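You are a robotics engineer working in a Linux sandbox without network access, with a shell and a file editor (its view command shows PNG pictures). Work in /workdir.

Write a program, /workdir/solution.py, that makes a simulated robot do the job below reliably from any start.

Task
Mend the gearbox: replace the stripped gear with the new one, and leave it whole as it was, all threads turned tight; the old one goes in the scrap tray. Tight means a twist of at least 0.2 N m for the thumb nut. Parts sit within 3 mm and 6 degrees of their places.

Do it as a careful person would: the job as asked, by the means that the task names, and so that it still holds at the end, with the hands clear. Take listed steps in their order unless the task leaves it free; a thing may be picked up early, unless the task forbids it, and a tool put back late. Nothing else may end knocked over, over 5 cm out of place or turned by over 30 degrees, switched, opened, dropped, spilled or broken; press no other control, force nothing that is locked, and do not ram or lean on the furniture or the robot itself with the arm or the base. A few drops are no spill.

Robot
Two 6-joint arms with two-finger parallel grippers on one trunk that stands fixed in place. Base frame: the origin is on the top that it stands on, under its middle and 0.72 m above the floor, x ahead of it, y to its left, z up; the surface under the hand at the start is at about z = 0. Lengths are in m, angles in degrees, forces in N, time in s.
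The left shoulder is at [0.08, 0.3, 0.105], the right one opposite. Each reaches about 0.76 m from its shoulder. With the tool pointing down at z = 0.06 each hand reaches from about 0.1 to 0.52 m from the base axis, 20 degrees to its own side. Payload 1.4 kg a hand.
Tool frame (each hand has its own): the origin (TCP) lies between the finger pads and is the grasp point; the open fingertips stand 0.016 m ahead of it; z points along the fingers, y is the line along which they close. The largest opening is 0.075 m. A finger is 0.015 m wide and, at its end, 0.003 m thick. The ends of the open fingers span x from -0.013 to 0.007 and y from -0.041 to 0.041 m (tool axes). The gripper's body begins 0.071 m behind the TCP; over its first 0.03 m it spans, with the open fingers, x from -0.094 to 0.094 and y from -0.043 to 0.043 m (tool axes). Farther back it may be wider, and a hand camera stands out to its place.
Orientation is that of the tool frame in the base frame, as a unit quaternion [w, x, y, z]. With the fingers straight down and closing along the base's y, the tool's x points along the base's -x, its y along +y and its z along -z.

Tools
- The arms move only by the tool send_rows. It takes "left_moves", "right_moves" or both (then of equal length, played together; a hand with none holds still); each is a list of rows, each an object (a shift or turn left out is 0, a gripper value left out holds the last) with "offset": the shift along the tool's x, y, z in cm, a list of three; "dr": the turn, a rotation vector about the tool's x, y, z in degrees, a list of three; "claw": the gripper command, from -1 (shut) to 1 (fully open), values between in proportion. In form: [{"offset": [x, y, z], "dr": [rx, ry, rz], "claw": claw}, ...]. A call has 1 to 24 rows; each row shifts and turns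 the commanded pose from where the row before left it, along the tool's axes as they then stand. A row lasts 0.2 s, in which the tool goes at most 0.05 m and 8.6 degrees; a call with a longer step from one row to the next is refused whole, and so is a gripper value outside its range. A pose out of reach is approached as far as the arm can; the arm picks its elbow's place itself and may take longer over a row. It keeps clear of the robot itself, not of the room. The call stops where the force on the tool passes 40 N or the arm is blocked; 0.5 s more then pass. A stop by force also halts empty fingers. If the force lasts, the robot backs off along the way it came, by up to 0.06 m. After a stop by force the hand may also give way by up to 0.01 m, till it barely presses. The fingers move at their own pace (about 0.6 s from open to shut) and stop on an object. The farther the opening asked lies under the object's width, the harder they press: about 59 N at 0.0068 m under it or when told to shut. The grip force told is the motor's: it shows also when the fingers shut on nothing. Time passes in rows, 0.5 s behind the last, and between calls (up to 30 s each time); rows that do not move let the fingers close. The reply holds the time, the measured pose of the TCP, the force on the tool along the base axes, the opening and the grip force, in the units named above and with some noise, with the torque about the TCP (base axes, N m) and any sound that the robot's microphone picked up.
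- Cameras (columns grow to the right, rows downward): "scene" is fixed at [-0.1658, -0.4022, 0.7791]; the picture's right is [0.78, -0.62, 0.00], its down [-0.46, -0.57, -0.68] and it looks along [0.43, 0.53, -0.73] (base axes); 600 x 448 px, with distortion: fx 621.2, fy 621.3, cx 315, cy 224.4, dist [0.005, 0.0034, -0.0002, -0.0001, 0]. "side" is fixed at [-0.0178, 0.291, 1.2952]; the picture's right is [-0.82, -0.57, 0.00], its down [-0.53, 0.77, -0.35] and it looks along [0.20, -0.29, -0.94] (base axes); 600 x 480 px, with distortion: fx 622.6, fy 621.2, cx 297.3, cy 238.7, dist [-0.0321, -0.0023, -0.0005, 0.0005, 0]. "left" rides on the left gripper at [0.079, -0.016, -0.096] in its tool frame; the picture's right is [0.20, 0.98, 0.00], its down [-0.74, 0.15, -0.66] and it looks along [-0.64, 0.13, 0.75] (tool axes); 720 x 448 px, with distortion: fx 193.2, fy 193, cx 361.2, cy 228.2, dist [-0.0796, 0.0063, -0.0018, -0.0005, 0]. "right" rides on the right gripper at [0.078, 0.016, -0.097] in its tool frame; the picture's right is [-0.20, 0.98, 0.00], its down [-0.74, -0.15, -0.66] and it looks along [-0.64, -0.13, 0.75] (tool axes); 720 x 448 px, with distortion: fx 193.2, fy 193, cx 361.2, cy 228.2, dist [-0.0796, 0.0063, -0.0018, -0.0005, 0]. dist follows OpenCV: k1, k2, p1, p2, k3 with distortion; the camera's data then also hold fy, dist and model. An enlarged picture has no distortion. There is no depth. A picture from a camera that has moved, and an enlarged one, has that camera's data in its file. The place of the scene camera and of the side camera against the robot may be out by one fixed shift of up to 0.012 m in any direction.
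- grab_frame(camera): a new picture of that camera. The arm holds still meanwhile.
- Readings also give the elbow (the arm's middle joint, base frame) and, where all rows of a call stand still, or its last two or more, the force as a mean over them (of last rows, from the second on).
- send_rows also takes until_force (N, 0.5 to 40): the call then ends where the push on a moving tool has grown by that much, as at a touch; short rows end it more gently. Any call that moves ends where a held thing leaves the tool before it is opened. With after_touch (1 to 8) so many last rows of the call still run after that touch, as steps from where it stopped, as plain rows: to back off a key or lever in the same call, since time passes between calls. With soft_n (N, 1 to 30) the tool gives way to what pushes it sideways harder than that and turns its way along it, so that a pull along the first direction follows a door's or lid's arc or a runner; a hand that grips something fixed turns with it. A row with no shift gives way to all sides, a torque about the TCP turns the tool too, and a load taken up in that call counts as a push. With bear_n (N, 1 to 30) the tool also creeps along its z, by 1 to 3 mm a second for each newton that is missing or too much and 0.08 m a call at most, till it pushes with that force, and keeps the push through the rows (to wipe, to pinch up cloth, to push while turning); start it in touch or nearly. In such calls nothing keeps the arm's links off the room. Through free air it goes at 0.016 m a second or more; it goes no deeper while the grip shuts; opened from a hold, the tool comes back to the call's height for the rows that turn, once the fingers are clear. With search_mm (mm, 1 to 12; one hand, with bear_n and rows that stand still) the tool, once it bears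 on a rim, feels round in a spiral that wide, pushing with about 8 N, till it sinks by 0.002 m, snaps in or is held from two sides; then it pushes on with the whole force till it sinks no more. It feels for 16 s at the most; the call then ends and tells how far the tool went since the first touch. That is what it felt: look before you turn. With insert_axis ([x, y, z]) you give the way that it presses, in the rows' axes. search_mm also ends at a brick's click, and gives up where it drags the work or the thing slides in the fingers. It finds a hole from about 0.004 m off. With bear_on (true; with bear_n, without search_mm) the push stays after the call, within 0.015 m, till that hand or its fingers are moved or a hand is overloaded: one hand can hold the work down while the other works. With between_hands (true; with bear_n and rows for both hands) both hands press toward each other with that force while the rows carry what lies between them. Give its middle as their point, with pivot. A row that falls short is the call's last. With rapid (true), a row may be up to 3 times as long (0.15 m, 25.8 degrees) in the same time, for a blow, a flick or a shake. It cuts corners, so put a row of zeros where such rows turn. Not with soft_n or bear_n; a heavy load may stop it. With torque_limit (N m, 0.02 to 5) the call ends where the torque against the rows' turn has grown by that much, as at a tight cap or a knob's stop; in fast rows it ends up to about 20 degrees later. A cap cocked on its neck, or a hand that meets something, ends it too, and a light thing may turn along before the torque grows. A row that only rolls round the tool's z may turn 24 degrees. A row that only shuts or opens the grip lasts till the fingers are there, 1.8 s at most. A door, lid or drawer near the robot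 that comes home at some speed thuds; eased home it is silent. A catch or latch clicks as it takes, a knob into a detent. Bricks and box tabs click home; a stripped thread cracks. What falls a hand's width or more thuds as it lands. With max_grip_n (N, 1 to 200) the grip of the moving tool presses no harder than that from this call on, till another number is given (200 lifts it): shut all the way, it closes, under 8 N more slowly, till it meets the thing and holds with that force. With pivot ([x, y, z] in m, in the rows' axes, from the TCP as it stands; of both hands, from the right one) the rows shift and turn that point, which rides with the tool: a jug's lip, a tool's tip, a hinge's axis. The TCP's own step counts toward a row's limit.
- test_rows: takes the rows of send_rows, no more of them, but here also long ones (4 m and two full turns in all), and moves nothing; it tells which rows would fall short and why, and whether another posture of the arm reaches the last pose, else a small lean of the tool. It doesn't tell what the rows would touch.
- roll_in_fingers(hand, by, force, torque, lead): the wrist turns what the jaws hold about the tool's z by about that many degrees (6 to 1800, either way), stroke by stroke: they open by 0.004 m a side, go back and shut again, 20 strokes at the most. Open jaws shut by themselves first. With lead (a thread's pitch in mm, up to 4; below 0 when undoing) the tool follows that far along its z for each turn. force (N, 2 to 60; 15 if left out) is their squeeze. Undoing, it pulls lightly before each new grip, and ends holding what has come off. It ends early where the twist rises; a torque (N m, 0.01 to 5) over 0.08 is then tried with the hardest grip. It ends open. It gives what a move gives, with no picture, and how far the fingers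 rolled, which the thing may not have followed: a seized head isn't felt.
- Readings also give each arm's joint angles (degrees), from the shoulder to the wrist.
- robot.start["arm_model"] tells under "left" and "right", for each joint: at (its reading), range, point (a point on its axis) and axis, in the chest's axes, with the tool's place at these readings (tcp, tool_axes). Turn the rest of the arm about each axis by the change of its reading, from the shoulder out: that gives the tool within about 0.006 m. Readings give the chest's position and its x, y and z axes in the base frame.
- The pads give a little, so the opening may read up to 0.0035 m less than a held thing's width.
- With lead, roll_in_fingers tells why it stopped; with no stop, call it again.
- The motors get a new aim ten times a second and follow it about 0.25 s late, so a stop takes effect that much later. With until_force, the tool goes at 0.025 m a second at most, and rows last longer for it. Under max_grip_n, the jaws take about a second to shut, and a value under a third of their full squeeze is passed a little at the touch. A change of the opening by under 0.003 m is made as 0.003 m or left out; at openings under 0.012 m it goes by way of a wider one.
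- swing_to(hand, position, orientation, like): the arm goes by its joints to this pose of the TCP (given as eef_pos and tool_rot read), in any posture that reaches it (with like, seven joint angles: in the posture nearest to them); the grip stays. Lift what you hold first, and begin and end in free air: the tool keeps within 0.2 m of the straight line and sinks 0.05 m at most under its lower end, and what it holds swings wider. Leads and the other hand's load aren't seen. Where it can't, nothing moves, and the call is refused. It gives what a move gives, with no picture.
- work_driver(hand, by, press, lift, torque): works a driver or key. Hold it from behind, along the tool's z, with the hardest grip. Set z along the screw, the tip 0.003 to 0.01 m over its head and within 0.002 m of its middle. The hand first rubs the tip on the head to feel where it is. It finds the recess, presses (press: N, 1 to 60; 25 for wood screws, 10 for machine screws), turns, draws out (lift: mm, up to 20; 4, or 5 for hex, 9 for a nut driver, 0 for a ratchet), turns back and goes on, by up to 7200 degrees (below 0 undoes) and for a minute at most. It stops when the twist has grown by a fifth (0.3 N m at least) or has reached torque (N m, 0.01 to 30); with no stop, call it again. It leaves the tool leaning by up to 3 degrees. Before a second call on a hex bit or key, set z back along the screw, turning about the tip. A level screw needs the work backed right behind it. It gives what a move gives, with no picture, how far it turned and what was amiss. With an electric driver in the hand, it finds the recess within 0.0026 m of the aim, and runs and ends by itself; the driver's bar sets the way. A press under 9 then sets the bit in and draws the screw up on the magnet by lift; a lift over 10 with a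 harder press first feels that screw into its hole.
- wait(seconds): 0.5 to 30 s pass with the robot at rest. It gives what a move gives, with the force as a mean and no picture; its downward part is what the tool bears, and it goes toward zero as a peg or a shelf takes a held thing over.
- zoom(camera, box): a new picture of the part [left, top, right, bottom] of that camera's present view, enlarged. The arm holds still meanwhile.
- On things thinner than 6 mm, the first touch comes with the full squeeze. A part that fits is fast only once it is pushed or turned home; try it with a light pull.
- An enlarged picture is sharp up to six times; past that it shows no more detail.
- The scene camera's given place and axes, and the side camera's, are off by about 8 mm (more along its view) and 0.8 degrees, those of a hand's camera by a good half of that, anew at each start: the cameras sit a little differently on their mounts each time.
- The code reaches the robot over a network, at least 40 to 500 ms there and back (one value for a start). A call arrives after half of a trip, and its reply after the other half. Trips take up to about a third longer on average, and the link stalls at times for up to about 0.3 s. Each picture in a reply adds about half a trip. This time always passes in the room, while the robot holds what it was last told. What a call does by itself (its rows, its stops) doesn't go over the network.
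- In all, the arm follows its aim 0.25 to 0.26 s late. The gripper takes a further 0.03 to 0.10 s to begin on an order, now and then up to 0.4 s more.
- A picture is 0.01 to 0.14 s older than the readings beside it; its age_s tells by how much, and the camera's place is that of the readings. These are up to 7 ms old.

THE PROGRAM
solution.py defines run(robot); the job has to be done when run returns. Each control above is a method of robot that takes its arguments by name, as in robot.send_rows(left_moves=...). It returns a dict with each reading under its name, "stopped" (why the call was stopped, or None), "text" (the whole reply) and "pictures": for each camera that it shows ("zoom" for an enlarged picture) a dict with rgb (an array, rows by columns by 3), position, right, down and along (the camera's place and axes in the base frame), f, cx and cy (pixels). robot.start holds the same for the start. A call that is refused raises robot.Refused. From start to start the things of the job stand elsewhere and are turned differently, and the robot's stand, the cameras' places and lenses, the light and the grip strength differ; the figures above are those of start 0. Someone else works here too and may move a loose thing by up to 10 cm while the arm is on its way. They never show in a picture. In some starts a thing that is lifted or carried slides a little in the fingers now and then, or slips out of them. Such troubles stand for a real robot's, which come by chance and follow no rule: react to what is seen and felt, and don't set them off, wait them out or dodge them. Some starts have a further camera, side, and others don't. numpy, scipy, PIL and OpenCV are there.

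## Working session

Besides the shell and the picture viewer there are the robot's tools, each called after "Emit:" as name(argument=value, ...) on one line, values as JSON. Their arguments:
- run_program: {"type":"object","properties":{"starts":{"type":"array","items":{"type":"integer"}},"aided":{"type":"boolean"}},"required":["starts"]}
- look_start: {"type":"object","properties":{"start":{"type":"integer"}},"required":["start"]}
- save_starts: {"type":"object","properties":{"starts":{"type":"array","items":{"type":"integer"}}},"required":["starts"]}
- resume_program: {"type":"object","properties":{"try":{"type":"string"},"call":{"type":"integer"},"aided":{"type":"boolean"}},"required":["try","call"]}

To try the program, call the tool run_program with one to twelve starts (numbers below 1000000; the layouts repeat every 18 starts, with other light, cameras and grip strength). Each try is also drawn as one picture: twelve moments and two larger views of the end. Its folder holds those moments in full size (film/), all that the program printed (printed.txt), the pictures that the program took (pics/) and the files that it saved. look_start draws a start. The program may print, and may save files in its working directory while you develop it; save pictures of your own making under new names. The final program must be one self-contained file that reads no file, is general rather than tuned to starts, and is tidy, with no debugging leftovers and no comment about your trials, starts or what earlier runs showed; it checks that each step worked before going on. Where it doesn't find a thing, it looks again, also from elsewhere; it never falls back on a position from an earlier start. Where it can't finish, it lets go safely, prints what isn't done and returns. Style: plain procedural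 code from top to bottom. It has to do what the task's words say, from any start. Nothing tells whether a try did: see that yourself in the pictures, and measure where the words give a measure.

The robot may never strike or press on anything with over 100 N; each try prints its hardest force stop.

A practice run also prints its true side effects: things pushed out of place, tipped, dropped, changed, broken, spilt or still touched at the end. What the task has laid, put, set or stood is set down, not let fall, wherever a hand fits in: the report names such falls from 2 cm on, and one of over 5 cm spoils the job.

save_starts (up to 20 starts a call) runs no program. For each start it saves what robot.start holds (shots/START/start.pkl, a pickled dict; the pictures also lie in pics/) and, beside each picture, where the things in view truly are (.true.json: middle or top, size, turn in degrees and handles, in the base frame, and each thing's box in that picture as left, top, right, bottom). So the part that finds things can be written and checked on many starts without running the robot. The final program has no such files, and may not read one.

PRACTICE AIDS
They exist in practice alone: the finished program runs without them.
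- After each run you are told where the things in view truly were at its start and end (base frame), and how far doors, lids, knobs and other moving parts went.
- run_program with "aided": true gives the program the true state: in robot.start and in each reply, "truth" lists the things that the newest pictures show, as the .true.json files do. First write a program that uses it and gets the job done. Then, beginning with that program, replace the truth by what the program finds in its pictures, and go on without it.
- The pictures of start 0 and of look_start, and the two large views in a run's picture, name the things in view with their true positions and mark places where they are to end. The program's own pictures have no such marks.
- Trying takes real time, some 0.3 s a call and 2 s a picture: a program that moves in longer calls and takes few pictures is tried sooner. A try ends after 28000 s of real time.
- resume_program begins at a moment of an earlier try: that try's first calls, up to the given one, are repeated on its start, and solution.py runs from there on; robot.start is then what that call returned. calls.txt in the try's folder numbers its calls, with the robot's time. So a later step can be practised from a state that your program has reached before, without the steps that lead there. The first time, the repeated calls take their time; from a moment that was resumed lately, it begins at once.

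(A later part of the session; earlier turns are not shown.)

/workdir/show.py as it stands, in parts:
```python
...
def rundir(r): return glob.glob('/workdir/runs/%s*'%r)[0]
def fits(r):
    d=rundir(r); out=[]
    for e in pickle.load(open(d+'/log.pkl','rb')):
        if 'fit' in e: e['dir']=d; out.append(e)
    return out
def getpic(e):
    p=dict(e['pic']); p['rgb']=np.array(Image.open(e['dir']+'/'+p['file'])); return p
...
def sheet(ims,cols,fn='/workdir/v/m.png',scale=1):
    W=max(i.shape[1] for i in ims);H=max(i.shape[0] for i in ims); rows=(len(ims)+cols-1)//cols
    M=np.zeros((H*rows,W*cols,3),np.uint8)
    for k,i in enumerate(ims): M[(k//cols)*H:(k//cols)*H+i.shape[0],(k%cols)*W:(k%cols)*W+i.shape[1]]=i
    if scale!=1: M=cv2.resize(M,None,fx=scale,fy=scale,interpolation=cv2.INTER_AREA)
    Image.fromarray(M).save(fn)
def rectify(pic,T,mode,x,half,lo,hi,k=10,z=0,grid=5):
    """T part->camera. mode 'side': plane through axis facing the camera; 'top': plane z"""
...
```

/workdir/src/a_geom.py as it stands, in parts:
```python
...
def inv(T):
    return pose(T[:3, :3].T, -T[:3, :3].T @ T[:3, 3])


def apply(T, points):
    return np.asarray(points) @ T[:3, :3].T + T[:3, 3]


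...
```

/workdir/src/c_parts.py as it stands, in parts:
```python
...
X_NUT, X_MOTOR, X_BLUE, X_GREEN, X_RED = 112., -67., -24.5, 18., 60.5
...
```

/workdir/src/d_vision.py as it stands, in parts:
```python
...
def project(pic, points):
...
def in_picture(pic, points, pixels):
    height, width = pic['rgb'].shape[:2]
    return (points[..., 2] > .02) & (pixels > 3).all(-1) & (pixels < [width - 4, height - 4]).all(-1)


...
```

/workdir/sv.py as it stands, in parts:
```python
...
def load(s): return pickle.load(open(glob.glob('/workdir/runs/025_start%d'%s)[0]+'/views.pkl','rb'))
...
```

```bash
cd /workdir && awk '/===== motor box/,/SETBACK/' runs/032_start72/trace.txt | grep -v '  fit' | cut -c1-150 | head -70
```

```text
[929 1461s] ===== motor box
[929 1461s] CHECKPOINT motor box
[929 1461s] MOVE motor box left 9.037319873087526 11.999999999999986
[930 1464s] travel 61.166377855867545 [ 200. -400.  180.]
[933 1473s] travel 31.4616359925126 [406.03 222.35 150.72]
[935 1476s] reach motor 0.053 [ -4.67  -0.61 -24.57   0.13   0.3    0.11]
[937 1478s] reach motor 0.053 [ 0.94 -1.15  0.72 -0.2   0.2   0.28]
[939 1480s] reach motor 0 [ 1.87 -1.71 -0.81  0.23 -0.05 -0.14]
[942 1484s] lifted 21.451649093665782 3.645030437842114 [-0.7  0.2 -3.2] 0.033
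[944 1485s] travel 15.3139506559033 [401.68  54.68 176.24]
[947 1490s] line up motor [ 2.92 -4.67 39.96 -0.56  0.73  4.68]
[949 1495s] line up motor [ 0.88 -3.61 33.51 -1.01  0.51 -0.33]
[951 1500s] line up motor [-0.38 -0.15 41.78 -0.13  0.13 -0.16]
[952 1501s] lower 31.776814312589142 [-0.24 -0.87 27.37 -0.69  0.41  0.09] [ 4.3 -2.3  0.1]
[953 1503s] lower 17.37286138622233 [ 0.15 -1.21 12.87 -0.5   0.27  0.03] [ 5.2 -2.6 -0.8]
[954 1504s] lower 2.8660318692306874 [-0.15 -1.02  6.88 -0.11  0.01  0.07] [ 4.4 -3.1  2.5]
[956 1509s] bear 4.0 [ 1.77 -2.76  6.39 -0.46 -0.3   0.89] [-1.8  0.   0.8]
[957 1510s] lower -3.0 [ 1.86 -1.97  7.15  0.34 -0.71  0.9 ] [ 5.4 -3.7  4.7]
[959 1515s] bear 4.0 [ 0.48 -3.93  6.79 -0.74 -0.29 -0.56] [ 1.4 -1.7  2.7]
[960 1516s] lower -3.0 [ 0.88 -3.41  6.97  0.12 -0.67 -0.31] [ 3.6 -2.8  4. ]
[962 1521s] bear 4.0 [-0.51  0.12  6.6  -0.08 -0.14  1.23] [ 0.6 -0.4  2. ]
[963 1521s] lower -3.0 [ 0.02  0.35  6.85  0.82 -0.74  1.2 ] [-0.7  0.3  2. ]
[965 1526s] bear 4.0 [-2.91 -3.32  6.8  -0.4   0.43 -0.33] [ 0.2 -0.4  0. ]
[966 1527s] lower -3.0 [-2.35 -2.96  6.96  0.49 -0.16 -0.35] [ 3.8 -3.2  5.5]
[968 1532s] bear 4.0 [-0.79 -2.91  6.55 -0.36 -0.06  0.87] [-0.1 -0.8  1.5]
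[969 1533s] lower -3.0 [-0.32 -2.29  6.88  0.44 -0.64  0.76] [ 2.8 -3.5  4.5]
[971 1538s] bear 4.0 [-4.05 -1.58  6.75 -0.1   0.62 -0.5 ] [-3.5  2.7  0. ]
[972 1538s] lower -3.0 [-3.48 -0.93  7.11  0.79  0.04 -0.4 ] [ 3.6 -1.7  5.2]
[974 1542s] travel 11.499004396474499 [403.83  55.18 168.18]
[977 1543s] line up motor [-4.5  -1.38 11.85 -1.6  -3.28  0.76]
[979 1551s] line up motor [-6.09 -2.26 15.24  0.74 -2.97  0.67]
[981 1556s] line up motor [-3.73 -0.94 14.15  2.79 -5.72  1.33]
[983 1564s] line up motor [ -2.79  -1.44  16.98   5.69 -11.12   1.87]
[985 1573s] line up motor [ -2.15  -1.06  17.09   5.97 -14.43   4.22]
[987 1581s] SETBACK the gearbox is not where it was
```

```bash
cd /workdir && awk '/===== collar table/,/===== nut by the motor table/' runs/032_start79/trace.txt | grep  '  fit' | cut -c1-130 | head -4; awk '/===== motor table/,/===== collar table/' runs/032_start79/trace.txt | grep  '  fit' | cut -c1-130 | tail -8; grep 'fit' runs/032_start80/trace.txt | tail -8 | cut -c1-130;  grep -e search -e travel runs/032_start80/trace.txt | tail -32 | cut -c1-130
```

```text
[98 156s]   fit look_at_box p98 share 0.03 good 33 [ 0.59  0.24 -0.39  0.12 -0.32 -0.14]
[98 156s]   fit look_at_box p98 share 0.05 good 47 [-14.12   8.06  27.25   3.41  -0.87   7.35]
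[98 156s]   fit look_at_box p98 share 0.06 good 49 [ 4.36 14.99 32.74  2.08 -0.55  5.75]
[107 173s]   fit look_at_box p107 share 0.73 good 396 [-1.52  4.5  -0.41  0.09 -0.67 -1.93]
[76 125s]   fit look_at_box p76 share 0.83 good 751 [ 0.26 -1.68 -0.31 -0.26  0.11 -0.2 ]
[79 128s]   fit look_at_box p79 share 0.83 good 568 [-0.38  0.05 -0.5   0.04  0.11  0.11]
[83 133s]   fit look_in_hand:motor p83 share 0.64 good 102 [0.18 0.75 0.2  0.35 0.09 5.19]
[87 141s]   fit look_in_hand:motor p87 share 0.68 good 107 [ 0.62 -1.21  0.   -0.98 -0.73 -4.79]
[93 146s]   fit look_at_part:motor p93 share 0.73 good 168 [-0.45  0.53  0.14  1.14  0.67  0.41]
[142 206s]   fit look_at_part:motor p142 share 0.14 good 32 [-17.81   0.37  -1.72  -0.26  -0.09 -25.24]
[143 206s]   fit look_at_part:motor p143 share 0.41 good 55 [ -1.27 -12.58  -0.16  -1.32  -0.07  37.64]
[147 211s]   fit look_at_part:motor p147 share 0.10 good 17 [3.34 4.54 0.24 0.19 0.06 1.97]
[148 211s]   fit look_at_part:motor p148 share 0.18 good 26 [ -1.4   -3.41  -0.71  -0.22  -0.2  -25.58]
[149 211s]   fit look_at_part:motor p149 share 0.19 good 36 [-2.31  4.57 -0.03  0.19 -0.23  4.42]
[153 216s]   fit look_at_part:motor p153 share 0.25 good 60 [-11.14  -8.76   0.11  -0.62  -0.46   0.54]
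[154 216s]   fit look_at_part:motor p154 share 0.36 good 88 [-11.25  -5.82  -4.24   0.83   0.36  23.24]
[155 216s]   fit look_at_part:motor p155 share 0.23 good 56 [ 28.13 -11.47  -2.95   0.56   0.35   1.32]
[68 116s] travel 47.78799347931485 [ 200. -400.  180.]
[70 121s] travel 9.38097982977798 [400.15  82.17 161.25]
[83 139s] travel 14.642118076433077 [410.65 390.73 174.15]
[85 144s] travel 90.5 [326.42 256.07 190.  ]
[87 147s]   search motor p87 0.71 [328. 156.] 0
[89 149s] travel 90.5 [326.42 256.07 190.  ]
[91 151s]   search motor p91 0.63 [ 84. 352.] 0
[93 153s] travel 90.5 [326.42 256.07 190.  ]
[95 157s]   search motor p95 0.72 [  80. -248.] 0
[99 160s] travel 74.32638837448931 [200. 400. 180.]
[101 164s] travel 39.52895149500986 [206.52 -73.32 190.  ]
[103 167s]   search motor p103 0.74 [ 68. 208.] 0
[107 170s] travel 66.116833976686 [206.52 -73.32 190.  ]
[109 173s]   search motor p109 0.70 [ 76. 196.] 0
[113 176s] travel 66.07367771152344 [206.52 -73.32 190.  ]
[115 180s]   search motor p115 0.67 [356. 172.] 0
[117 181s] travel 48.42955279934076 [ 200. -400.  180.]
[119 186s] travel 79.9517329492785 [240. 380. 200.]
[121 187s]   search motor p121 0.71 [320. 172.] 0
[124 189s] travel 75.34609467591343 [220. 150. 200.]
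[126 192s]   search motor p126 0.69 [ 84. 364.] 0
[130 194s] travel 66.2142012170322 [240. 270. 200.]
[132 197s]   search motor p132 0.73 [  72. -200.] 0
[136 200s] travel 55.46596202527221 [200. 400. 180.]
[138 204s] travel 83.26751700700513 [ 240. -380.  200.]
[140 206s]   search motor p140 0.76 [  76. -524.] 0
[144 208s] travel 78.0938057344031 [ 220. -150.  200.]
[146 211s]   search motor p146 0.68 [168. 312.] 0
[150 213s] travel 67.238038553037 [ 240. -270.  200.]
[152 216s]   search motor p152 0.80 [ 420. -508.] 0
[156 219s] travel 74.31391844481907 [200. 400. 180.]
[158 221s] travel 51.51545098608806 [ 200. -400.  180.]
```

```bash
cd /workdir && python3 - <<'EOF'
exec(open('/workdir/show.py').read().split("if __name__")[0])
L=lambda r,n: np.array(Image.open(rundir(r)+'/p%04d.png'%n))
F=fits('032_start79'); e=[e for e in F if e['pic']['n']==107][0]
F2=fits('032_start79'); e2=[e for e in F2 if e['pic']['n']==93][0]
sheet([L('032_start80',87),L('032_start80',88),L('032_start79',107),L('032_start79',93)],2)
EOF
```

```text
(no output)
```

View /workdir/v/m.png

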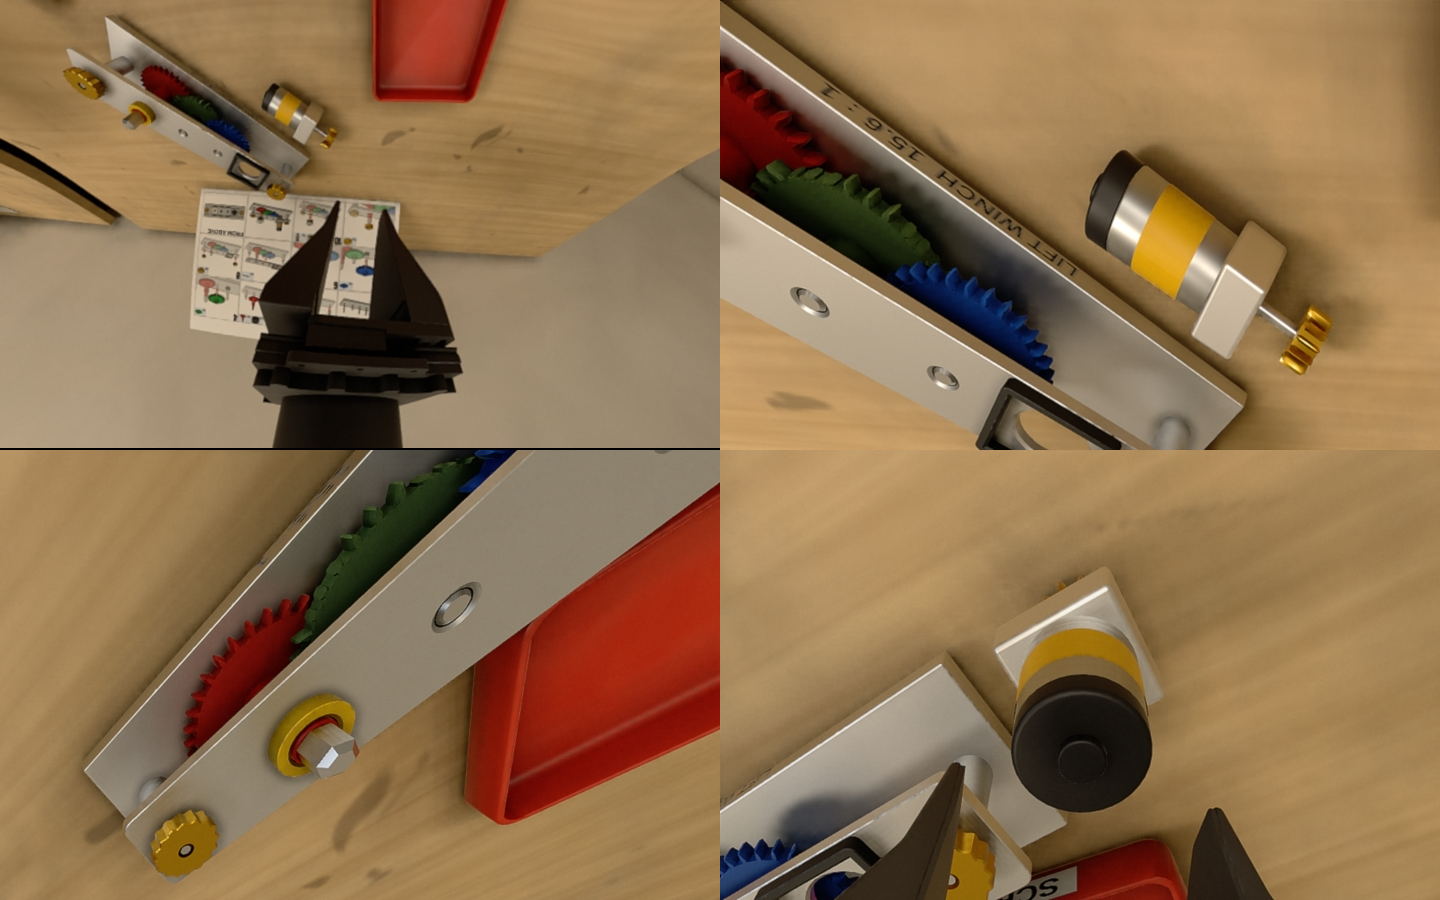

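```bash
cd /workdir && python3 - <<'EOF'
exec(open('/workdir/show.py').read().split("if __name__")[0])
ims=[]
for r in ('032_start83','032_start85'):
    F=fits(r)
    es=[e for e in F if e['fit']=='look_at_part:cover' and e['share']>.5]
    e=es[0]; ims.append(rectify(getpic(e),e['T'],'top',X_MOTOR,28,-28,28,k=8,z=7))
    es=[e for e in F if e['fit']=='look_at_box' and 'motor' not in e['inbox'] and 'cover' in e['inbox'] and e['share']>.6]
    # view of the empty socket from nearly above
    best=max(es,key=lambda e:in_picture(getpic(e),apply(e['T'],[[-.09,0,.06],[-.045,0,.06]]),project(e['pic'],apply(e['T'],[[-.09,0,.06],[-.045,0,.06]]))).all()*-1/(1e-3+1/np.linalg.norm(inv(e['T'])[:3,3]-[-.067,0,.063]))+10*in_picture(getpic(e),apply(e['T'],[[-.09,0,.06],[-.045,0,.06]]),project(e['pic'],apply(e['T'],[[-.09,0,.06],[-.045,0,.06]]))).all())
    ims.append(rectify(getpic(best),best['T'],'top',X_MOTOR,28,-28,28,k=8,z=63))
    for n in ('spacer','collar','spool','nut by the motor'):
        e=[e for e in F if e['fit']=='look_at_part:'+n and e['share']>.5][0]; ims.append(cv2.resize(getpic(e)['rgb'][:,136:584],(448,448)))
sheet(ims,6,scale=.7)
EOF
```

```text
(no output)
```

View /workdir/v/m.png

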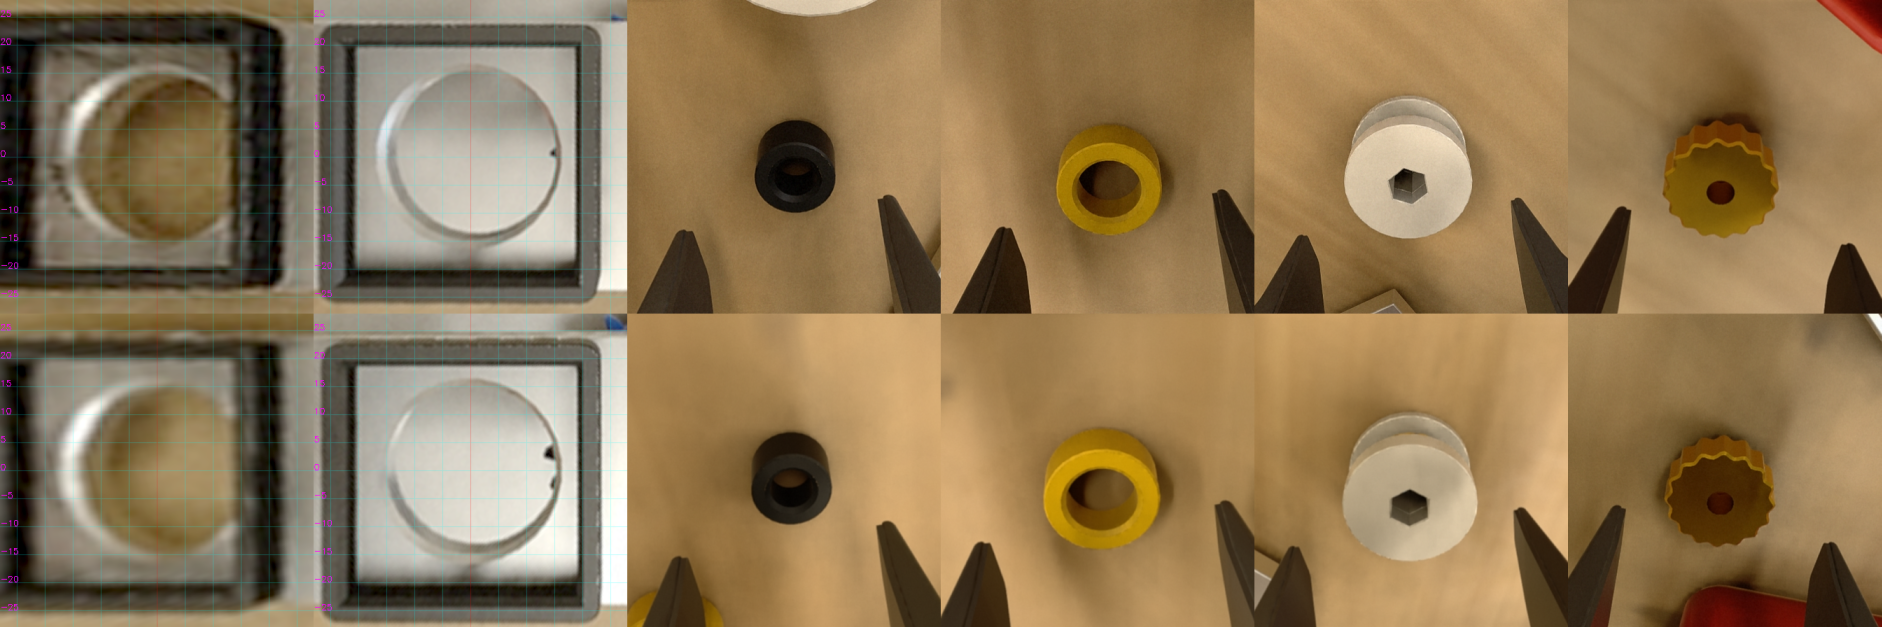

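```bash
cd /workdir && for r in 028_start57 028_start69 032_start77 032_start78 032_start81 032_start83 032_start84 032_start85; do echo "# $r $(grep 'MOVE motor' runs/$r/trace.txt | head -1 | cut -c1-70)"; awk '/===== motor box/,/===== spool box/' runs/$r/trace.txt | grep -e lower -e 'bear 4' -e 'line up' -e SETB -e snap| awk '/line up/{l=$0;next} /lower [123][0-9]/{next} {if(l){print l;l=""} print}' | cut -c1-110 | head -12; done
```

```text
# 028_start57 [865 1483s] MOVE motor box left 3.053376663286622 0.0
[887 1523s] line up motor [ 0.32 -0.67 39.67 -0.34  0.22 -0.02]
[890 1527s] lower 8.469326191826314 [-0.1  -0.23  7.93 -0.21  0.11  0.08] [ 0.4 -1.5 -1.3]
[891 1529s] lower -2.072660300034076 [ 0.16  0.28  1.44  0.09 -0.15  0.1 ] [ 0.4 -3.1  2.1]
[892 1530s] lower -3.0 [ 0.32  0.2   1.32  0.1  -0.17  0.16] [ 1.3 -3.4  3.7]
[896 1538s] send_rows  heard: snap
# 028_start69 [1071 1422s] MOVE motor box left 2.1021035746043197 0.0
[1092 1459s] line up motor [-0.05 -0.22 41.19  0.07 -0.14  0.06]
[1096 1464s] lower 1.133045610301595 [-0.36 -0.21  0.95  0.01 -0.09  0.11] [ 2.7 -1.6  2.5]
[1097 1465s] lower -3.0 [ 0.05 -0.54  0.67  0.04 -0.09 -0.07] [0.5 0.3 3.8]
[1101 1472s] send_rows  heard: snap
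# 032_start77 [1043 1647s] MOVE motor box left 3.8990815052185512 0.0
[1071 1705s] line up motor [ 0.07 -0.14 41.36  0.03  0.07 -0.18]
[1075 1711s] lower -0.030154794339936827 [ 0.09  1.11  1.45  0.21 -0.02  0.25] [ 0.3 -1.3 -1.6]
[1076 1712s] lower -3.0 [-0.33  1.06  0.83  0.34 -0.01  0.34] [ 1.4 -1.4  4.1]
[1080 1720s] send_rows  heard: snap
# 032_start78 [877 1733s] MOVE motor box left 2.9150722586322773 0.0
[903 1790s] line up motor [ 0.05 -0.7  41.66 -0.16  0.11 -0.34]
[907 1798s] lower 2.659493292792978 [ 0.99  0.15  7.99  0.06 -0.29  0.54] [ 0.  -0.5  0.6]
[909 1803s] bear 4.0 [1.61 1.64 7.85 0.18 0.21 0.78] [-0.3 -2.5  2.6]
[910 1804s] lower -2.147885124372478 [ 2.28  2.44  7.68  0.75 -1.25  0.53] [-0.3 -2.9  4.7]
[912 1810s] bear 4.0 [-1.9  -1.16  6.83 -0.3   0.07 -0.44] [-0.4  1.7 -1.4]
[913 1811s] lower -3.0 [-0.77 -0.09  7.13  0.26 -0.71 -0.03] [ 0.7 -2.5  3.8]
[915 1817s] bear 4.0 [3.22 2.14 8.27 0.33 0.11 0.61] [ 1.3 -3.3  1.7]
[916 1818s] lower -1.7275715035179657 [ 3.76  2.91  8.    0.94 -1.44  0.24] [ 0.9 -1.6  3. ]
[918 1824s] bear 4.0 [-3.07  2.54  7.03  0.62  0.16 -0.35] [-0.7  2.4 -0.9]
[919 1825s] lower -2.972668558080099 [-2.99  3.62  7.06  0.84 -0.3  -0.15] [ 1.4 -1.7  3.8]
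[921 1831s] bear 4.0 [3.15 3.78 8.04 0.57 0.04 0.47] [ 0.2 -2.2  3.9]
[922 1832s] lower -1.9609622356672514 [ 3.2   4.87  7.84  1.11 -1.09  0.43] [-0.3 -1.9  2.8]
# 032_start81 [947 1631s] MOVE motor box right 4.0230948966680415 8.537736462515939e
[972 1685s] line up motor [ 0.45  0.65 40.97  0.06 -0.06 -0.14]
[975 1690s] lower 8.133418935926821 [-0.11  0.29  7.02  0.09  0.07  0.01] [ 1.1  2.4 -1.9]
[976 1691s] lower -2.9765151087597 [-0.64 -0.02  1.18  0.08  0.49  0.06] [1.5 3.4 2.6]
[981 1701s] send_rows  heard: snap
# 032_start83 [873 1322s] MOVE motor box left 5.542527626469802 6.000000000000026
[954 1463s] line up motor [ 13.72  -5.8   42.78  -1.98 -11.   -27.49]
[957 1467s] SETBACK the motor does not go on
[993 1521s] line up motor [ 0.65  0.46 39.96 -0.03 -0.08 -0.01]
[996 1525s] lower 8.429062714023308 [ 0.75 -0.18  8.29 -0.18  0.02 -0.01] [ 0.8 -1.  -1.4]
[997 1526s] lower -1.7126957345502176 [ 1.02 -0.09  7.48  0.62 -0.38 -0.01] [ 2.4 -3.3  4.1]
[999 1530s] bear 4.0 [ 0.67  2.89  7.88 -0.02  0.18  0.45] [ 2.3 -2.3  2.4]
[1000 1531s] lower -2.1164811927140894 [ 0.97  3.71  8.22  1.51 -0.42  0.36] [ 1. -3.  5.]
[1002 1536s] bear 4.0 [-3.05 -1.41  6.51 -0.24  0.56 -0.43] [-3.7  3.8 -1.3]
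[1003 1537s] lower -3.0 [-4.19  0.45  7.21  0.55  0.35 -0.1 ] [ 1.8 -3.7  5. ]
[1005 1542s] bear 4.0 [-3.57  0.58  7.39 -0.27  0.93  0.98] [ 2.2 -1.7  3.7]
[1006 1543s] lower -2.6109325745061662 [-4.61  2.33  7.43  1.09  0.39  0.89] [ 0.3 -1.2  2.5]
[1008 1548s] bear 4.0 [ 0.61 -2.28  1.81 -1.31  0.27 -3.26] [-0.7  2.4 -3.3]
# 032_start84 [854 1500s] MOVE motor box right 5.420551370554762 6.000000000000026
[874 1537s] line up motor [-0.4   0.13 40.36 -0.09 -0.08  0.23]
[877 1542s] lower 8.615687083799168 [-0.05  0.6   7.63  0.11  0.09 -0.14] [ 2.4  1.3 -1.3]
[878 1544s] lower -2.3701107358837565 [-0.6   1.22  7.1   0.67  0.25 -0.15] [2.6 3.  4.7]
[880 1549s] bear 4.0 [-0.89  3.41  8.35  0.51  0.    0.74] [-2.6 -1.1 -0.8]
[881 1550s] lower -1.6461039686200047 [-1.38  3.53  8.13  1.24  0.25  0.48] [3.3 2.6 4.1]
[883 1555s] bear 4.0 [ 1.9  -2.91  8.3  -0.37  0.11 -0.89] [-0.7 -0.9 -0.2]
[884 1556s] lower -1.7021701772805178 [ 1.63 -2.69  8.15 -0.1   0.22 -0.76] [1.9 1.4 5.5]
[886 1562s] bear 4.0 [-0.97  0.81  7.91  0.03  0.15  0.92] [-1.4 -2.6 -0.2]
[887 1563s] lower -2.0934864785616454 [-1.4   1.15  8.45  1.06  0.62  0.57] [4.5 2.8 4.6]
[889 1568s] bear 4.0 [ 0.06 -1.92  9.13 -0.35  0.24 -0.61] [1.2 0.3 0.1]
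[890 1569s] lower -0.8706192467524739 [-0.47 -1.62  9.05  0.34  0.6  -0.64] [3.7 2.6 4.2]
[892 1574s] bear 4.0 [-1.85  1.4   7.85  0.15  0.21  0.59] [-1.  -1.2  0.6]
# 032_start85 [911 1356s] MOVE motor box left 3.560071647162661 0.0
[943 1411s] line up motor [ 0.01 -0.62 41.86  0.02  0.    0.2 ]
[947 1416s] lower 0.7838013689223603 [ 0.08  2.8   7.7   0.92 -0.12 -0.03] [ 3.3 -3.5  4. ]
[949 1420s] bear 4.0 [ 0.9   2.14  7.29  0.61 -0.57  1.11] [0.3 1.4 0.4]
[950 1421s] lower -2.7135253810369933 [ 1.81  2.83  7.46  1.32 -0.72  0.83] [ 3.5 -3.5  5.8]
[952 1426s] bear 4.0 [ 1.79  0.67  6.61  0.01 -0.03 -1.35] [ 0.9 -0.8  2.8]
[953 1427s] lower -3.0 [ 2.55  0.92  6.37  1.   -0.69 -0.93] [ 3.9 -2.7  6.1]
[955 1432s] bear 4.0 [-0.46 -0.57  6.33  0.18 -0.18  0.84] [1.4 0.5 1.9]
[956 1433s] lower -3.0 [ 0.05 -0.38  6.33  0.44 -0.27  0.67] [ 3.3 -1.6  4.7]
[958 1437s] bear 4.0 [ 1.48  2.53  6.64  0.34 -0.22 -0.93] [ 2.2 -2.2  2.5]
[959 1438s] lower -3.0 [ 2.58  2.89  6.49  0.94 -0.65 -0.82] [ 3.6 -2.7  4.2]
[961 1443s] bear 4.0 [-1.69 -2.55  6.25 -0.32 -0.17  1.04] [-2.5  1.7 -1.5]
[962 1444s] lower -3.0 [-0.83 -1.8   6.72  0.57 -0.34  0.66] [ 5.1 -2.3  5.1]
```

```bash
cd /workdir && cat > phase.py <<'EOF'
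import sys,glob,pickle,re,numpy as np
for d in sorted(glob.glob('/workdir/runs/%s*'%sys.argv[1])):
    try: log=pickle.load(open(d+'/log.pkl','rb'))
    except Exception: continue
    marks={int(m.group(1)):m.group(2) for m in re.finditer(r'\[(\d+) \d+s\] ===== (.*)',open(d+'/trace.txt').read())}
    out=[];last=None;step='';box=0
    for e in log:
        if 'reply' not in e: continue
        step=marks.get(e['n']-1,step)
        T={t['name']:t for t in e['reply'].get('truth') or []} if e['call'] in('zoom','grab_frame') else {}
        box=T['gearbox base']['yaw'] if 'gearbox base' in T else box
        if 'blue gear' in T and 'gearbox base' in T and abs(T['blue gear']['centre'][2]-.04)<.002:
            p=(T['blue gear']['yaw']-box+6)%12-6
            if last is None or abs(p-last)>=1.5 or step!=ls and step in('motor box','spacer box'): out.append('%s@%d:%d'%(step.replace('by the ','').replace(' box',''),e['n'],p)); last=p; ls=step
    print(d[-7:],' '.join(out))
EOF
python3 phase.py 032
```

```text
start72 @4:0 spacer@499:0 motor@935:0
start73 @4:0 spacer@445:0
start77 @4:0 blue gear@540:4 blue gear@557:0 spacer@561:0 motor@1050:-1
start78 @4:0 blue gear@469:2 spacer@473:2 motor@882:2 motor@940:-2 motor@1006:0
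start79 @4:0 motor table@87:-2
start80 @4:0
start81 @4:0 blue gear@455:-3 blue gear@472:1 spacer@476:1 motor@951:1
start82 @4:0
start83 @4:0 blue gear@447:2 blue gear@468:0 spacer@475:0 motor@879:0
start84 @4:0 blue gear@456:3 spacer@481:2 motor@857:1 motor@905:-3
start85 @4:0 spacer@484:0 motor@917:0 motor@969:-4 motor@990:-2
```

```bash
cd /workdir; for x in "78 511" "78 562" "81 749" "83 688" "84 71" "85 724"; do set -- $x; echo "# $x"; grep -B11 "^\[$2 .*SETBACK" runs/032_start$1/trace.txt | grep -v -e CHECKP -e '=====' | cut -c1-125 | tail -9; done
```

```text
# 78 511
[501 1010s] rise spacer 0.12540224423854274 0.685496576364543
[501 1010s] MOVE cover box right 4.82242180112699 0.0
[502 1012s] travel 47.8791152436652 [200. 400. 180.]
[505 1023s] travel 52.64402651801578 [336.38 -61.59 149.72]
[508 1030s]   fit look_at_part:cover p508 share 0.82 good 503 [-2.22 -2.46  0.81  0.59 -0.81  1.06]
[508 1030s] reach cover 0.028 [   1.58   -3.52 -108.33    0.66   -0.89    1.13]
[510 1034s]   fit look_at_part:cover p510 share 0.75 good 332 [-3.35 -0.58 -1.16  0.35 -0.78 -0.01]
[510 1034s] reach cover 0.028 [ 4.21 -1.87 -2.17 -0.19  0.25  0.03]
[511 1036s] SETBACK the right hand does not get to the cover
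# 78 562
[556 1112s]   fit look_at_seat:cover p556 share 0.83 good 347 [ 0.27  0.11 -6.73 -0.02  0.18  0.01]
[556 1112s] rise cover 0.2580855504329682 0.8282403053314665
[556 1112s] MOVE nut by the motor box left 5.633027156275603 0.0
[557 1115s] travel 17.888264466894068 [203.65 154.1  116.66]
[559 1119s]   fit look_at_part:nut by the motor p559 share 0.64 good 76 [-3.47  5.07  0.92  0.66  0.56  0.61]
[559 1119s] reach nut by the motor 0.020999999999999998 [ -7.35  -0.6  -74.02   0.22  -1.06   0.  ]
[561 1122s]   fit look_at_part:nut by the motor p561 share 0.82 good 98 [-0.86 -1.22 -3.38  0.58 -0.02 -0.09]
[561 1122s] reach nut by the motor 0.020999999999999998 [-1.06 -0.07 -5.8   0.08 -0.75 -0.02]
[562 1124s] SETBACK the left hand does not get to the nut by the motor
# 81 749
[740 1289s] rise nut by the motor -0.1787204080219984 0.7428399946408378
[740 1289s] MOVE nut by the spool box right 6.120668121268462 0.0
[741 1292s] travel 56.88425098945877 [200. 400. 180.]
[744 1301s] travel 52.17157030755949 [ 325.16 -126.7   150.82]
[746 1306s]   fit look_at_part:nut by the spool p746 share 0.56 good 67 [-3.79  0.16  3.75 -0.28  0.58  0.63]
[746 1306s] reach nut by the spool 0.024 [  -0.23   -2.47 -105.77   -0.31   -0.14   -0.02]
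[748 1309s]   fit look_at_part:nut by the spool p748 share 0.78 good 93 [ 0.4   1.77 -2.78 -0.72  0.3  -0.24]
[748 1309s] reach nut by the spool 0.024 [ 2.34 -1.03 -4.54 -0.16 -0.34  0.  ]
[749 1311s] SETBACK the right hand does not get to the nut by the spool
# 83 688
[680 1050s] rise nut by the motor 0.139958570977039 0.7736513169461104
[680 1050s] MOVE nut by the spool box right 6.12625437983451 0.0
[681 1052s] travel 61.73584135730426 [200. 400. 180.]
[683 1057s] travel 52.027008995474056 [ 323.55 -183.53  149.01]
[685 1059s]   fit look_at_part:nut by the spool p685 share 0.64 good 76 [-1.58 -2.88  4.32  0.1   0.49  0.67]
[685 1059s] reach nut by the spool 0.024 [   0.12    2.72 -101.61   -0.     -0.14    0.33]
[687 1061s]   fit look_at_part:nut by the spool p687 share 0.84 good 101 [ 2.01 -0.54 -4.33 -0.28  0.3  -0.33]
[687 1061s] reach nut by the spool 0.024 [ 1.67 -0.34 -5.09 -0.01 -0.17  0.04]
[688 1062s] SETBACK the right hand does not get to the nut by the spool
# 84 71
[60 123s]   fit look_in_hand:spool p60 share 0.90 good 116 [ 0.01  0.05 -0.03  0.01  0.01 -0.12]
[62 126s] down 0.003 0.14346135802955143 [ 0.3 -0.1  7.2]
[63 127s] down 0.007 0.027100073080117 [-0.2  0.5 10.4]
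[67 131s]   fit look_at_part:spool p67 share 0.87 good 132 [-2.92 -0.59  0.56 -0.32  0.51  0.58]
[67 131s] PARK motor right 9.51160251302198 [ 384. -340.] 6.000000000000086
[68 135s] travel 9.40301952458214 [334.06 -35.88 161.25]
[70 138s]   fit look_at_box p70 share 0.80 good 897 [-0.1   2.24  2.54  0.15  0.15  0.05]
[70 138s] reach motor 0.053 [-4.31 -0.43  2.77  0.02  0.05  0.38]
[71 140s] SETBACK the right hand does not get to the motor
# 85 724
[716 1091s] rise nut by the motor 0.49352791400564255 0.7743967996312411
[716 1091s] MOVE nut by the spool box right 5.64295652666655 0.0
[717 1093s] travel 56.00075644503106 [200. 400. 180.]
[719 1098s] travel 34.20211803609025 [ 189.44 -138.96  149.78]
[721 1101s]   fit look_at_part:nut by the spool p721 share 0.60 good 71 [-1.54 -0.84  4.31 -0.55  0.77 -0.52]
[721 1101s] reach nut by the spool 0.024 [  -5.08    2.08 -101.77   -0.58   -0.07    0.11]
[723 1103s]   fit look_at_part:nut by the spool p723 share 0.72 good 86 [ 0.68  1.47 -3.24 -0.11  0.56  0.13]
[723 1103s] reach nut by the spool 0.024 [ 1.53  2.   -4.6  -0.42 -0.13 -0.01]
[724 1104s] SETBACK the right hand does not get to the nut by the spool
```

```bash
cd /workdir && awk '/===== motor box/,/SETBACK/' runs/032_start83/trace.txt | grep -v 'look_at_box' | cut -c1-120 | awk '{if($0~/look_in_hand/){if(c++<8)print}else{c=0;print}}' | head -48
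```

```text
[873 1322s] ===== motor box
[873 1322s] CHECKPOINT motor box
[873 1322s] MOVE motor box left 5.542527626469802 6.000000000000026
[874 1324s] travel 60.342197017159435 [ 200. -400.  180.]
[877 1333s] travel 34.640847692710565 [212.5  425.51 150.94]
[879 1336s]   fit look_at_part:motor p879 share 0.71 good 162 [-2.87  2.79  4.28  0.82  1.96 -0.04]
[879 1336s] reach motor 0.053 [ -2.74   0.82 -23.71  -0.36  -0.25   0.27]
[881 1338s]   fit look_at_part:motor p881 share 0.71 good 164 [ 0.18  0.28 -0.03  0.69  1.91 -0.27]
[881 1338s] reach motor 0.053 [-0.42 -0.01 -1.76 -0.23 -0.21  0.32]
[883 1340s]   fit look_at_part:motor p883 share 0.70 good 162 [ 1.94 -0.59  0.03  0.08  1.76 -0.31]
[883 1340s] reach motor 0 [ 2.6  -1.    0.46  0.32 -0.09  0.08]
[886 1344s] lifted 17.60218855763233 -0.5043911804290292 [ 0.3 -0.9 -3.9] 0.0331
[887 1344s]   fit look_in_hand:motor p887 share 0.70 good 91 [0.49 0.13 0.37 1.02 1.04 0.06]
[888 1345s] travel 8.885226126168487 [349.09  74.4  167.42]
[890 1349s]   fit look_in_hand:motor p890 share 0.60 good 75 [ 0.34 -0.1  -0.09 -0.11 -0.14 43.08]
[891 1349s] line up motor [ 2.95 -6.7  39.07 -1.49 -0.18 43.57]
[893 1354s] line up motor [-12.68   0.13  35.26   6.3   10.57  30.44]
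[895 1358s] line up motor [-13.93   4.19  39.81   7.33  10.65  30.64]
[897 1362s] line up motor [-15.12   6.06  42.09   7.75  10.43  30.84]
[899 1367s] line up motor [-15.5    5.18  42.92   8.02  10.74  30.63]
[901 1371s] line up motor [-15.84   5.5   42.69   7.89  10.73  30.87]
[902 1373s] lower 32.686831376717485 [-15.21   5.9   36.45   8.16  10.57  30.79] [ 0.9 -2.6  0.5]
[903 1374s] lower 26.45112662001003 [-15.77   5.95  36.23   8.57  10.53  30.7 ] [ 0.8 -3.   2.5]
[905 1376s] travel 12.554618318025955 [351.43  72.96 167.51]
[907 1377s]   fit look_in_hand:motor p907 share 0.66 good 86 [-0.36 -0.82 -0.14 -0.36  0.46 46.49]
[908 1377s] line up motor [-14.8    6.07  47.39  12.22   7.21  76.99]
[912 1390s] line up motor [ -0.32  -2.22  38.68  -2.01  -6.46 -23.  ]
[914 1394s] line up motor [  3.7   -3.79  39.32  -1.9   -7.19 -23.23]
[916 1398s] line up motor [  6.57  -3.95  40.87  -1.75  -7.96 -23.24]
[918 1402s] line up motor [  8.18  -4.32  41.22  -1.88  -8.43 -23.16]
[920 1407s] line up motor [ 10.55  -5.31  41.93  -1.9   -8.87 -23.31]
[921 1408s] lower 31.92840652761834 [ 10.53  -4.8   34.88  -1.8   -9.07 -23.18] [ 2.9 -0.4  1.6]
[922 1410s] lower 24.878287590994162 [ 11.31  -5.13  34.41  -1.12  -9.59 -22.99] [1.8 0.3 4. ]
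[924 1412s] travel 13.024869033428322 [350.57  72.95 167.65]
[926 1413s]   fit look_in_hand:motor p926 share 0.66 good 82 [ 0.43  0.08  0.08  0.01 -0.27 -4.5 ]
[927 1413s] line up motor [ 11.24  -5.37  46.24  -1.59  -9.83 -27.46]
[929 1417s] line up motor [ 11.97  -5.2   42.54  -1.77 -10.54 -27.1 ]
[931 1422s] line up motor [ 12.64  -5.91  41.87  -2.14 -10.76 -27.03]
[933 1426s] line up motor [ 12.29  -7.11  42.03  -2.2  -10.91 -26.95]
[935 1430s] line up motor [ 13.07  -5.27  42.28  -2.07 -10.79 -27.12]
[937 1435s] line up motor [ 13.22  -6.17  43.3   -1.93 -10.75 -27.17]
[938 1437s] lower 33.29944938492743 [ 11.93  -6.17  35.35  -2.09 -10.75 -26.97] [-0.9 -1.  -1.1]
[939 1438s] lower 25.352827080870714 [ 12.94  -6.53  35.04  -1.84 -11.47 -26.71] [2.9 1.3 4. ]
[941 1440s] travel 13.105281264157679 [350.43  73.09 167.57]
[943 1441s]   fit look_in_hand:motor p943 share 0.64 good 83 [-0.03  0.07  0.02  0.03  0.05 -0.44]
[944 1441s] line up motor [ 12.03  -6.69  45.82  -2.05 -11.15 -27.15]
[946 1446s] line up motor [ 12.75  -6.93  41.68  -2.24 -10.85 -27.45]
[948 1450s] line up motor [ 13.49  -7.61  42.68  -2.25 -11.03 -27.51]
```

```bash
cd /workdir && cat > tt.py <<'EOF'
"""tt.py run name from to : truth of a thing over calls"""
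import sys,glob,pickle,numpy as np
d=glob.glob('/workdir/runs/%s*'%sys.argv[1])[0]; last=None
for e in pickle.load(open(d+'/log.pkl','rb')):
    if 'reply' in e and int(sys.argv[3])<=e['n']<=int(sys.argv[4]) and e['call'] in('zoom','grab_frame'):
        s=' | '.join('%s y%d t%d'%((np.array(t['centre'])*1000).round().astype(int),t['yaw'],t['tilt']) for t in e['reply'].get('truth') or [] if t['name']==sys.argv[2] and 'centre' in t)
        if s and s!=last: print(e['n'],s); last=s
EOF
python3 tt.py 032_start73 'thumb nut' 500 620 | head -30; python3 tt.py 032_start82 'thumb nut' 200 230 | head -5; python3 tt.py 032_start81 'thumb nut' 755 780 | head; python3 tt.py 032_start78 'blue gear' 360 390; awk '/===== nut by the motor box/,/gearbox is not where/' runs/032_start73/trace.txt | grep -v '  fit' | cut -c1-120 | sed -n '8,60p'
```

```text
500 [243 380   7] y108 t0 | [98 94  7] y-103 t0
512 [245 382  30] y108 t1 | [98 94  7] y-103 t0
520 [200 403   7] y19 t180 | [98 94  7] y-103 t0
532 [201 403  33] y19 t180 | [98 94  7] y-103 t0
536 [303 306  98] y-127 t180 | [98 94  7] y-103 t0
539 [305 306  93] y-127 t180 | [98 94  7] y-103 t0
541 [304 306  93] y-127 t180 | [98 94  7] y-103 t0
548 [304 307  70] y-127 t180 | [98 94  7] y-103 t0
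558 [303 307  70] y-121 t180 | [98 94  7] y-103 t0
570 [303 307  70] y-121 t179 | [98 94  7] y-103 t0
576 [304 307  70] y-121 t179 | [98 94  7] y-103 t0
599 [267 277  73] y112 t175 | [98 94  7] y-103 t0
600 [267 276  73] y114 t174 | [98 94  7] y-103 t0
607 [268 279  70] y128 t180 | [98 94  7] y-103 t0
615 [268 279  70] y128 t179 | [98 94  7] y-103 t0
619 [268 279  70] y128 t180 | [98 94  7] y-103 t0
202 [244  96  95] y-42 t1 | [ 164 -114   70] y-110 t0
210 [251 124  11] y-95 t34 | [ 164 -114   70] y-110 t0
755 [308  56  70] y-70 t0 | [ 335 -126    7] y90 t0
763 [308  56  70] y-70 t0 | [ 335 -126   28] y89 t0
771 [308  56  70] y-70 t0 | [ 338 -121    7] y78 t0
360 [199 -16  40] y-80 t0
369 [197 -16  89] y-80 t0
377 [274  73  16] y-28 t0
[511 822s] lifted 20.317759769203438 -2.9625162941347947 [-1.1 -0.5 -2. ] 0.027
[513 823s] travel 14.251605630388884 [310.05 302.68 116.36]
[514 825s] send_rows stopped in row 5 (left hand): the held thing left the tool; the commanded pose is now the measured 
[514 825s] SETBACK the nut by the motor has left the fingers
[518 829s] travel 78.45983172057508 [276.66 377.36 190.  ]
[520 831s]   search nut by the motor p520 0.99 [208. 400.] 0
[521 831s] MOVE nut by the motor box left 5.506662922452872 0.0
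[522 834s] travel 45.7469387651077 [208.03 401.34 159.99]
[524 837s] reach nut by the motor 0.020999999999999998 [  -5.3     1.96 -115.61   -3.26    1.57   -0.52]
[526 840s] reach nut by the motor 0.020999999999999998 [ 2.11 -1.5  -3.42  0.03 -0.08  0.11]
[529 843s] reach nut by the motor 0 [ 0.84 -0.91 -0.38  0.35 -0.26 -0.28]
[531 846s] lifted 23.85070919431391 -2.180170018017444 [-0.8  1.3 -2.2] 0.027
[533 847s] travel 14.22268933781256 [310.4  302.13 116.96]
[537 856s] line up nut by the motor [ 0.42 -1.18 23.37 -0.04 -0.07  0.33]
[539 861s] line up nut by the motor [ 0.75  0.39 18.51  0.06 -0.04 -0.17]
[541 866s] line up nut by the motor [ 0.1  -0.72 18.4  -0.24 -0.1  -0.14]
[542 868s] lower 8.39828236811921 [0.03 0.63 8.07 0.15 0.02 0.15] [0.8 0.3 1.6]
[543 869s] lower 3.0 [ 0.12  0.2   2.52 -0.16 -0.01  0.06] [ 0.6 -0.4  0.6]
[545 871s] stroke -121.42385654113535 126.57614345886464
[550 873s] regrip [ 0.33  0.8  -0.33  0.18  0.26  0.13]
[551 876s] grip 0.0163
[552 877s] SETBACK the fingers have not closed on the nut by the motor
[556 882s] travel 66.30251561141631 [329.98 303.24 190.  ]
[559 886s] rise nut by the motor -3.2829576506173686 0.526433412277072
[559 886s] MOVE nut by the motor box left 9.2199537747472 0.0
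[560 889s] travel 59.88609475383092 [310.06 303.49 159.88]
[562 893s] reach nut by the motor 0.020999999999999998 [  0.77   0.62 -57.04   0.15   0.07  -0.19]
[564 895s] reach nut by the motor 0.020999999999999998 [ 0.72  0.33 -0.56  0.19  0.07 -0.19]
[566 897s] reach nut by the motor 0 [ 0.28  0.98 -3.08  0.05  0.07  0.35]
[568 898s] reach nut by the motor 0 [ 0.14  0.93 -3.02 -0.15  0.28  0.19]
[570 900s] reach nut by the motor 0 [ 0.15  0.75 -3.01 -0.24  0.33  0.08]
[572 901s] reach nut by the motor 0 [ 0.22  0.75 -3.06 -0.28  0.36  0.01]
[573 903s] stroke -121.34309754621529 126.6569024537847
[577 905s] rise nut by the motor -3.995253257336656 0.6988525265938829
[577 905s] regrip [ 0.33  3.43 -3.74 -0.87  0.47  0.18]
[580 910s] turned 14.0 0.14263076203247016 0.13 False [np.float64(0.06)]
[581 911s] turned 14.0 0.5246699979748565 0.09 False [np.float64(0.01999999999999999)]
[582 912s] turned 14.0 0.6664533085111303 0.03 False [np.float64(-0.04000000000000001)]
[583 914s] turned 14.0 0.5679596774440049 0.05 False [np.float64(-0.020000000000000004)]
[584 915s] turned 14.0 0.7477048239917751 0.07 False [np.float64(0.0)]
[585 917s] turned 14.0 0.43488914914845256 0.06 False [np.float64(-0.010000000000000009)]
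[586 918s] turned 14.0 0.4593921556185139 0.06 False [np.float64(-0.010000000000000009)]
[587 920s] turned 14.0 0.5294006369808235 0.01 False [np.float64(-0.060000000000000005)]
[588 921s] turned 14.0 0.3343883253202037 0.06 False [np.float64(-0.010000000000000009)]
[589 922s] turned 14.0 0.4531858636890198 0.09 False [np.float64(0.01999999999999999)]
[590 924s] turned 14.0 0.6517787353795963 0.07 False [np.float64(0.0)]
[591 926s] turned 14.0 0.5484441650070715 0.11 False [np.float64(0.039999999999999994)]
[592 927s] turned 14.0 0.5334268063380547 0.06 False [np.float64(-0.010000000000000009)]
[593 928s] turned 14.0 0.4635707245530057 0.06 False [np.float64(-0.010000000000000009)]
[594 930s] turned 14.0 0.3511743991600662 0.05 False [np.float64(-0.020000000000000004)]
[595 931s] turned 14.0 0.5317463225188113 0.11 False [np.float64(0.039999999999999994)]
[596 932s] turned 14.0 0.3634915042208617 0.07 False [np.float64(0.0)]
[600 937s] SETBACK the gearbox is not where it was
```

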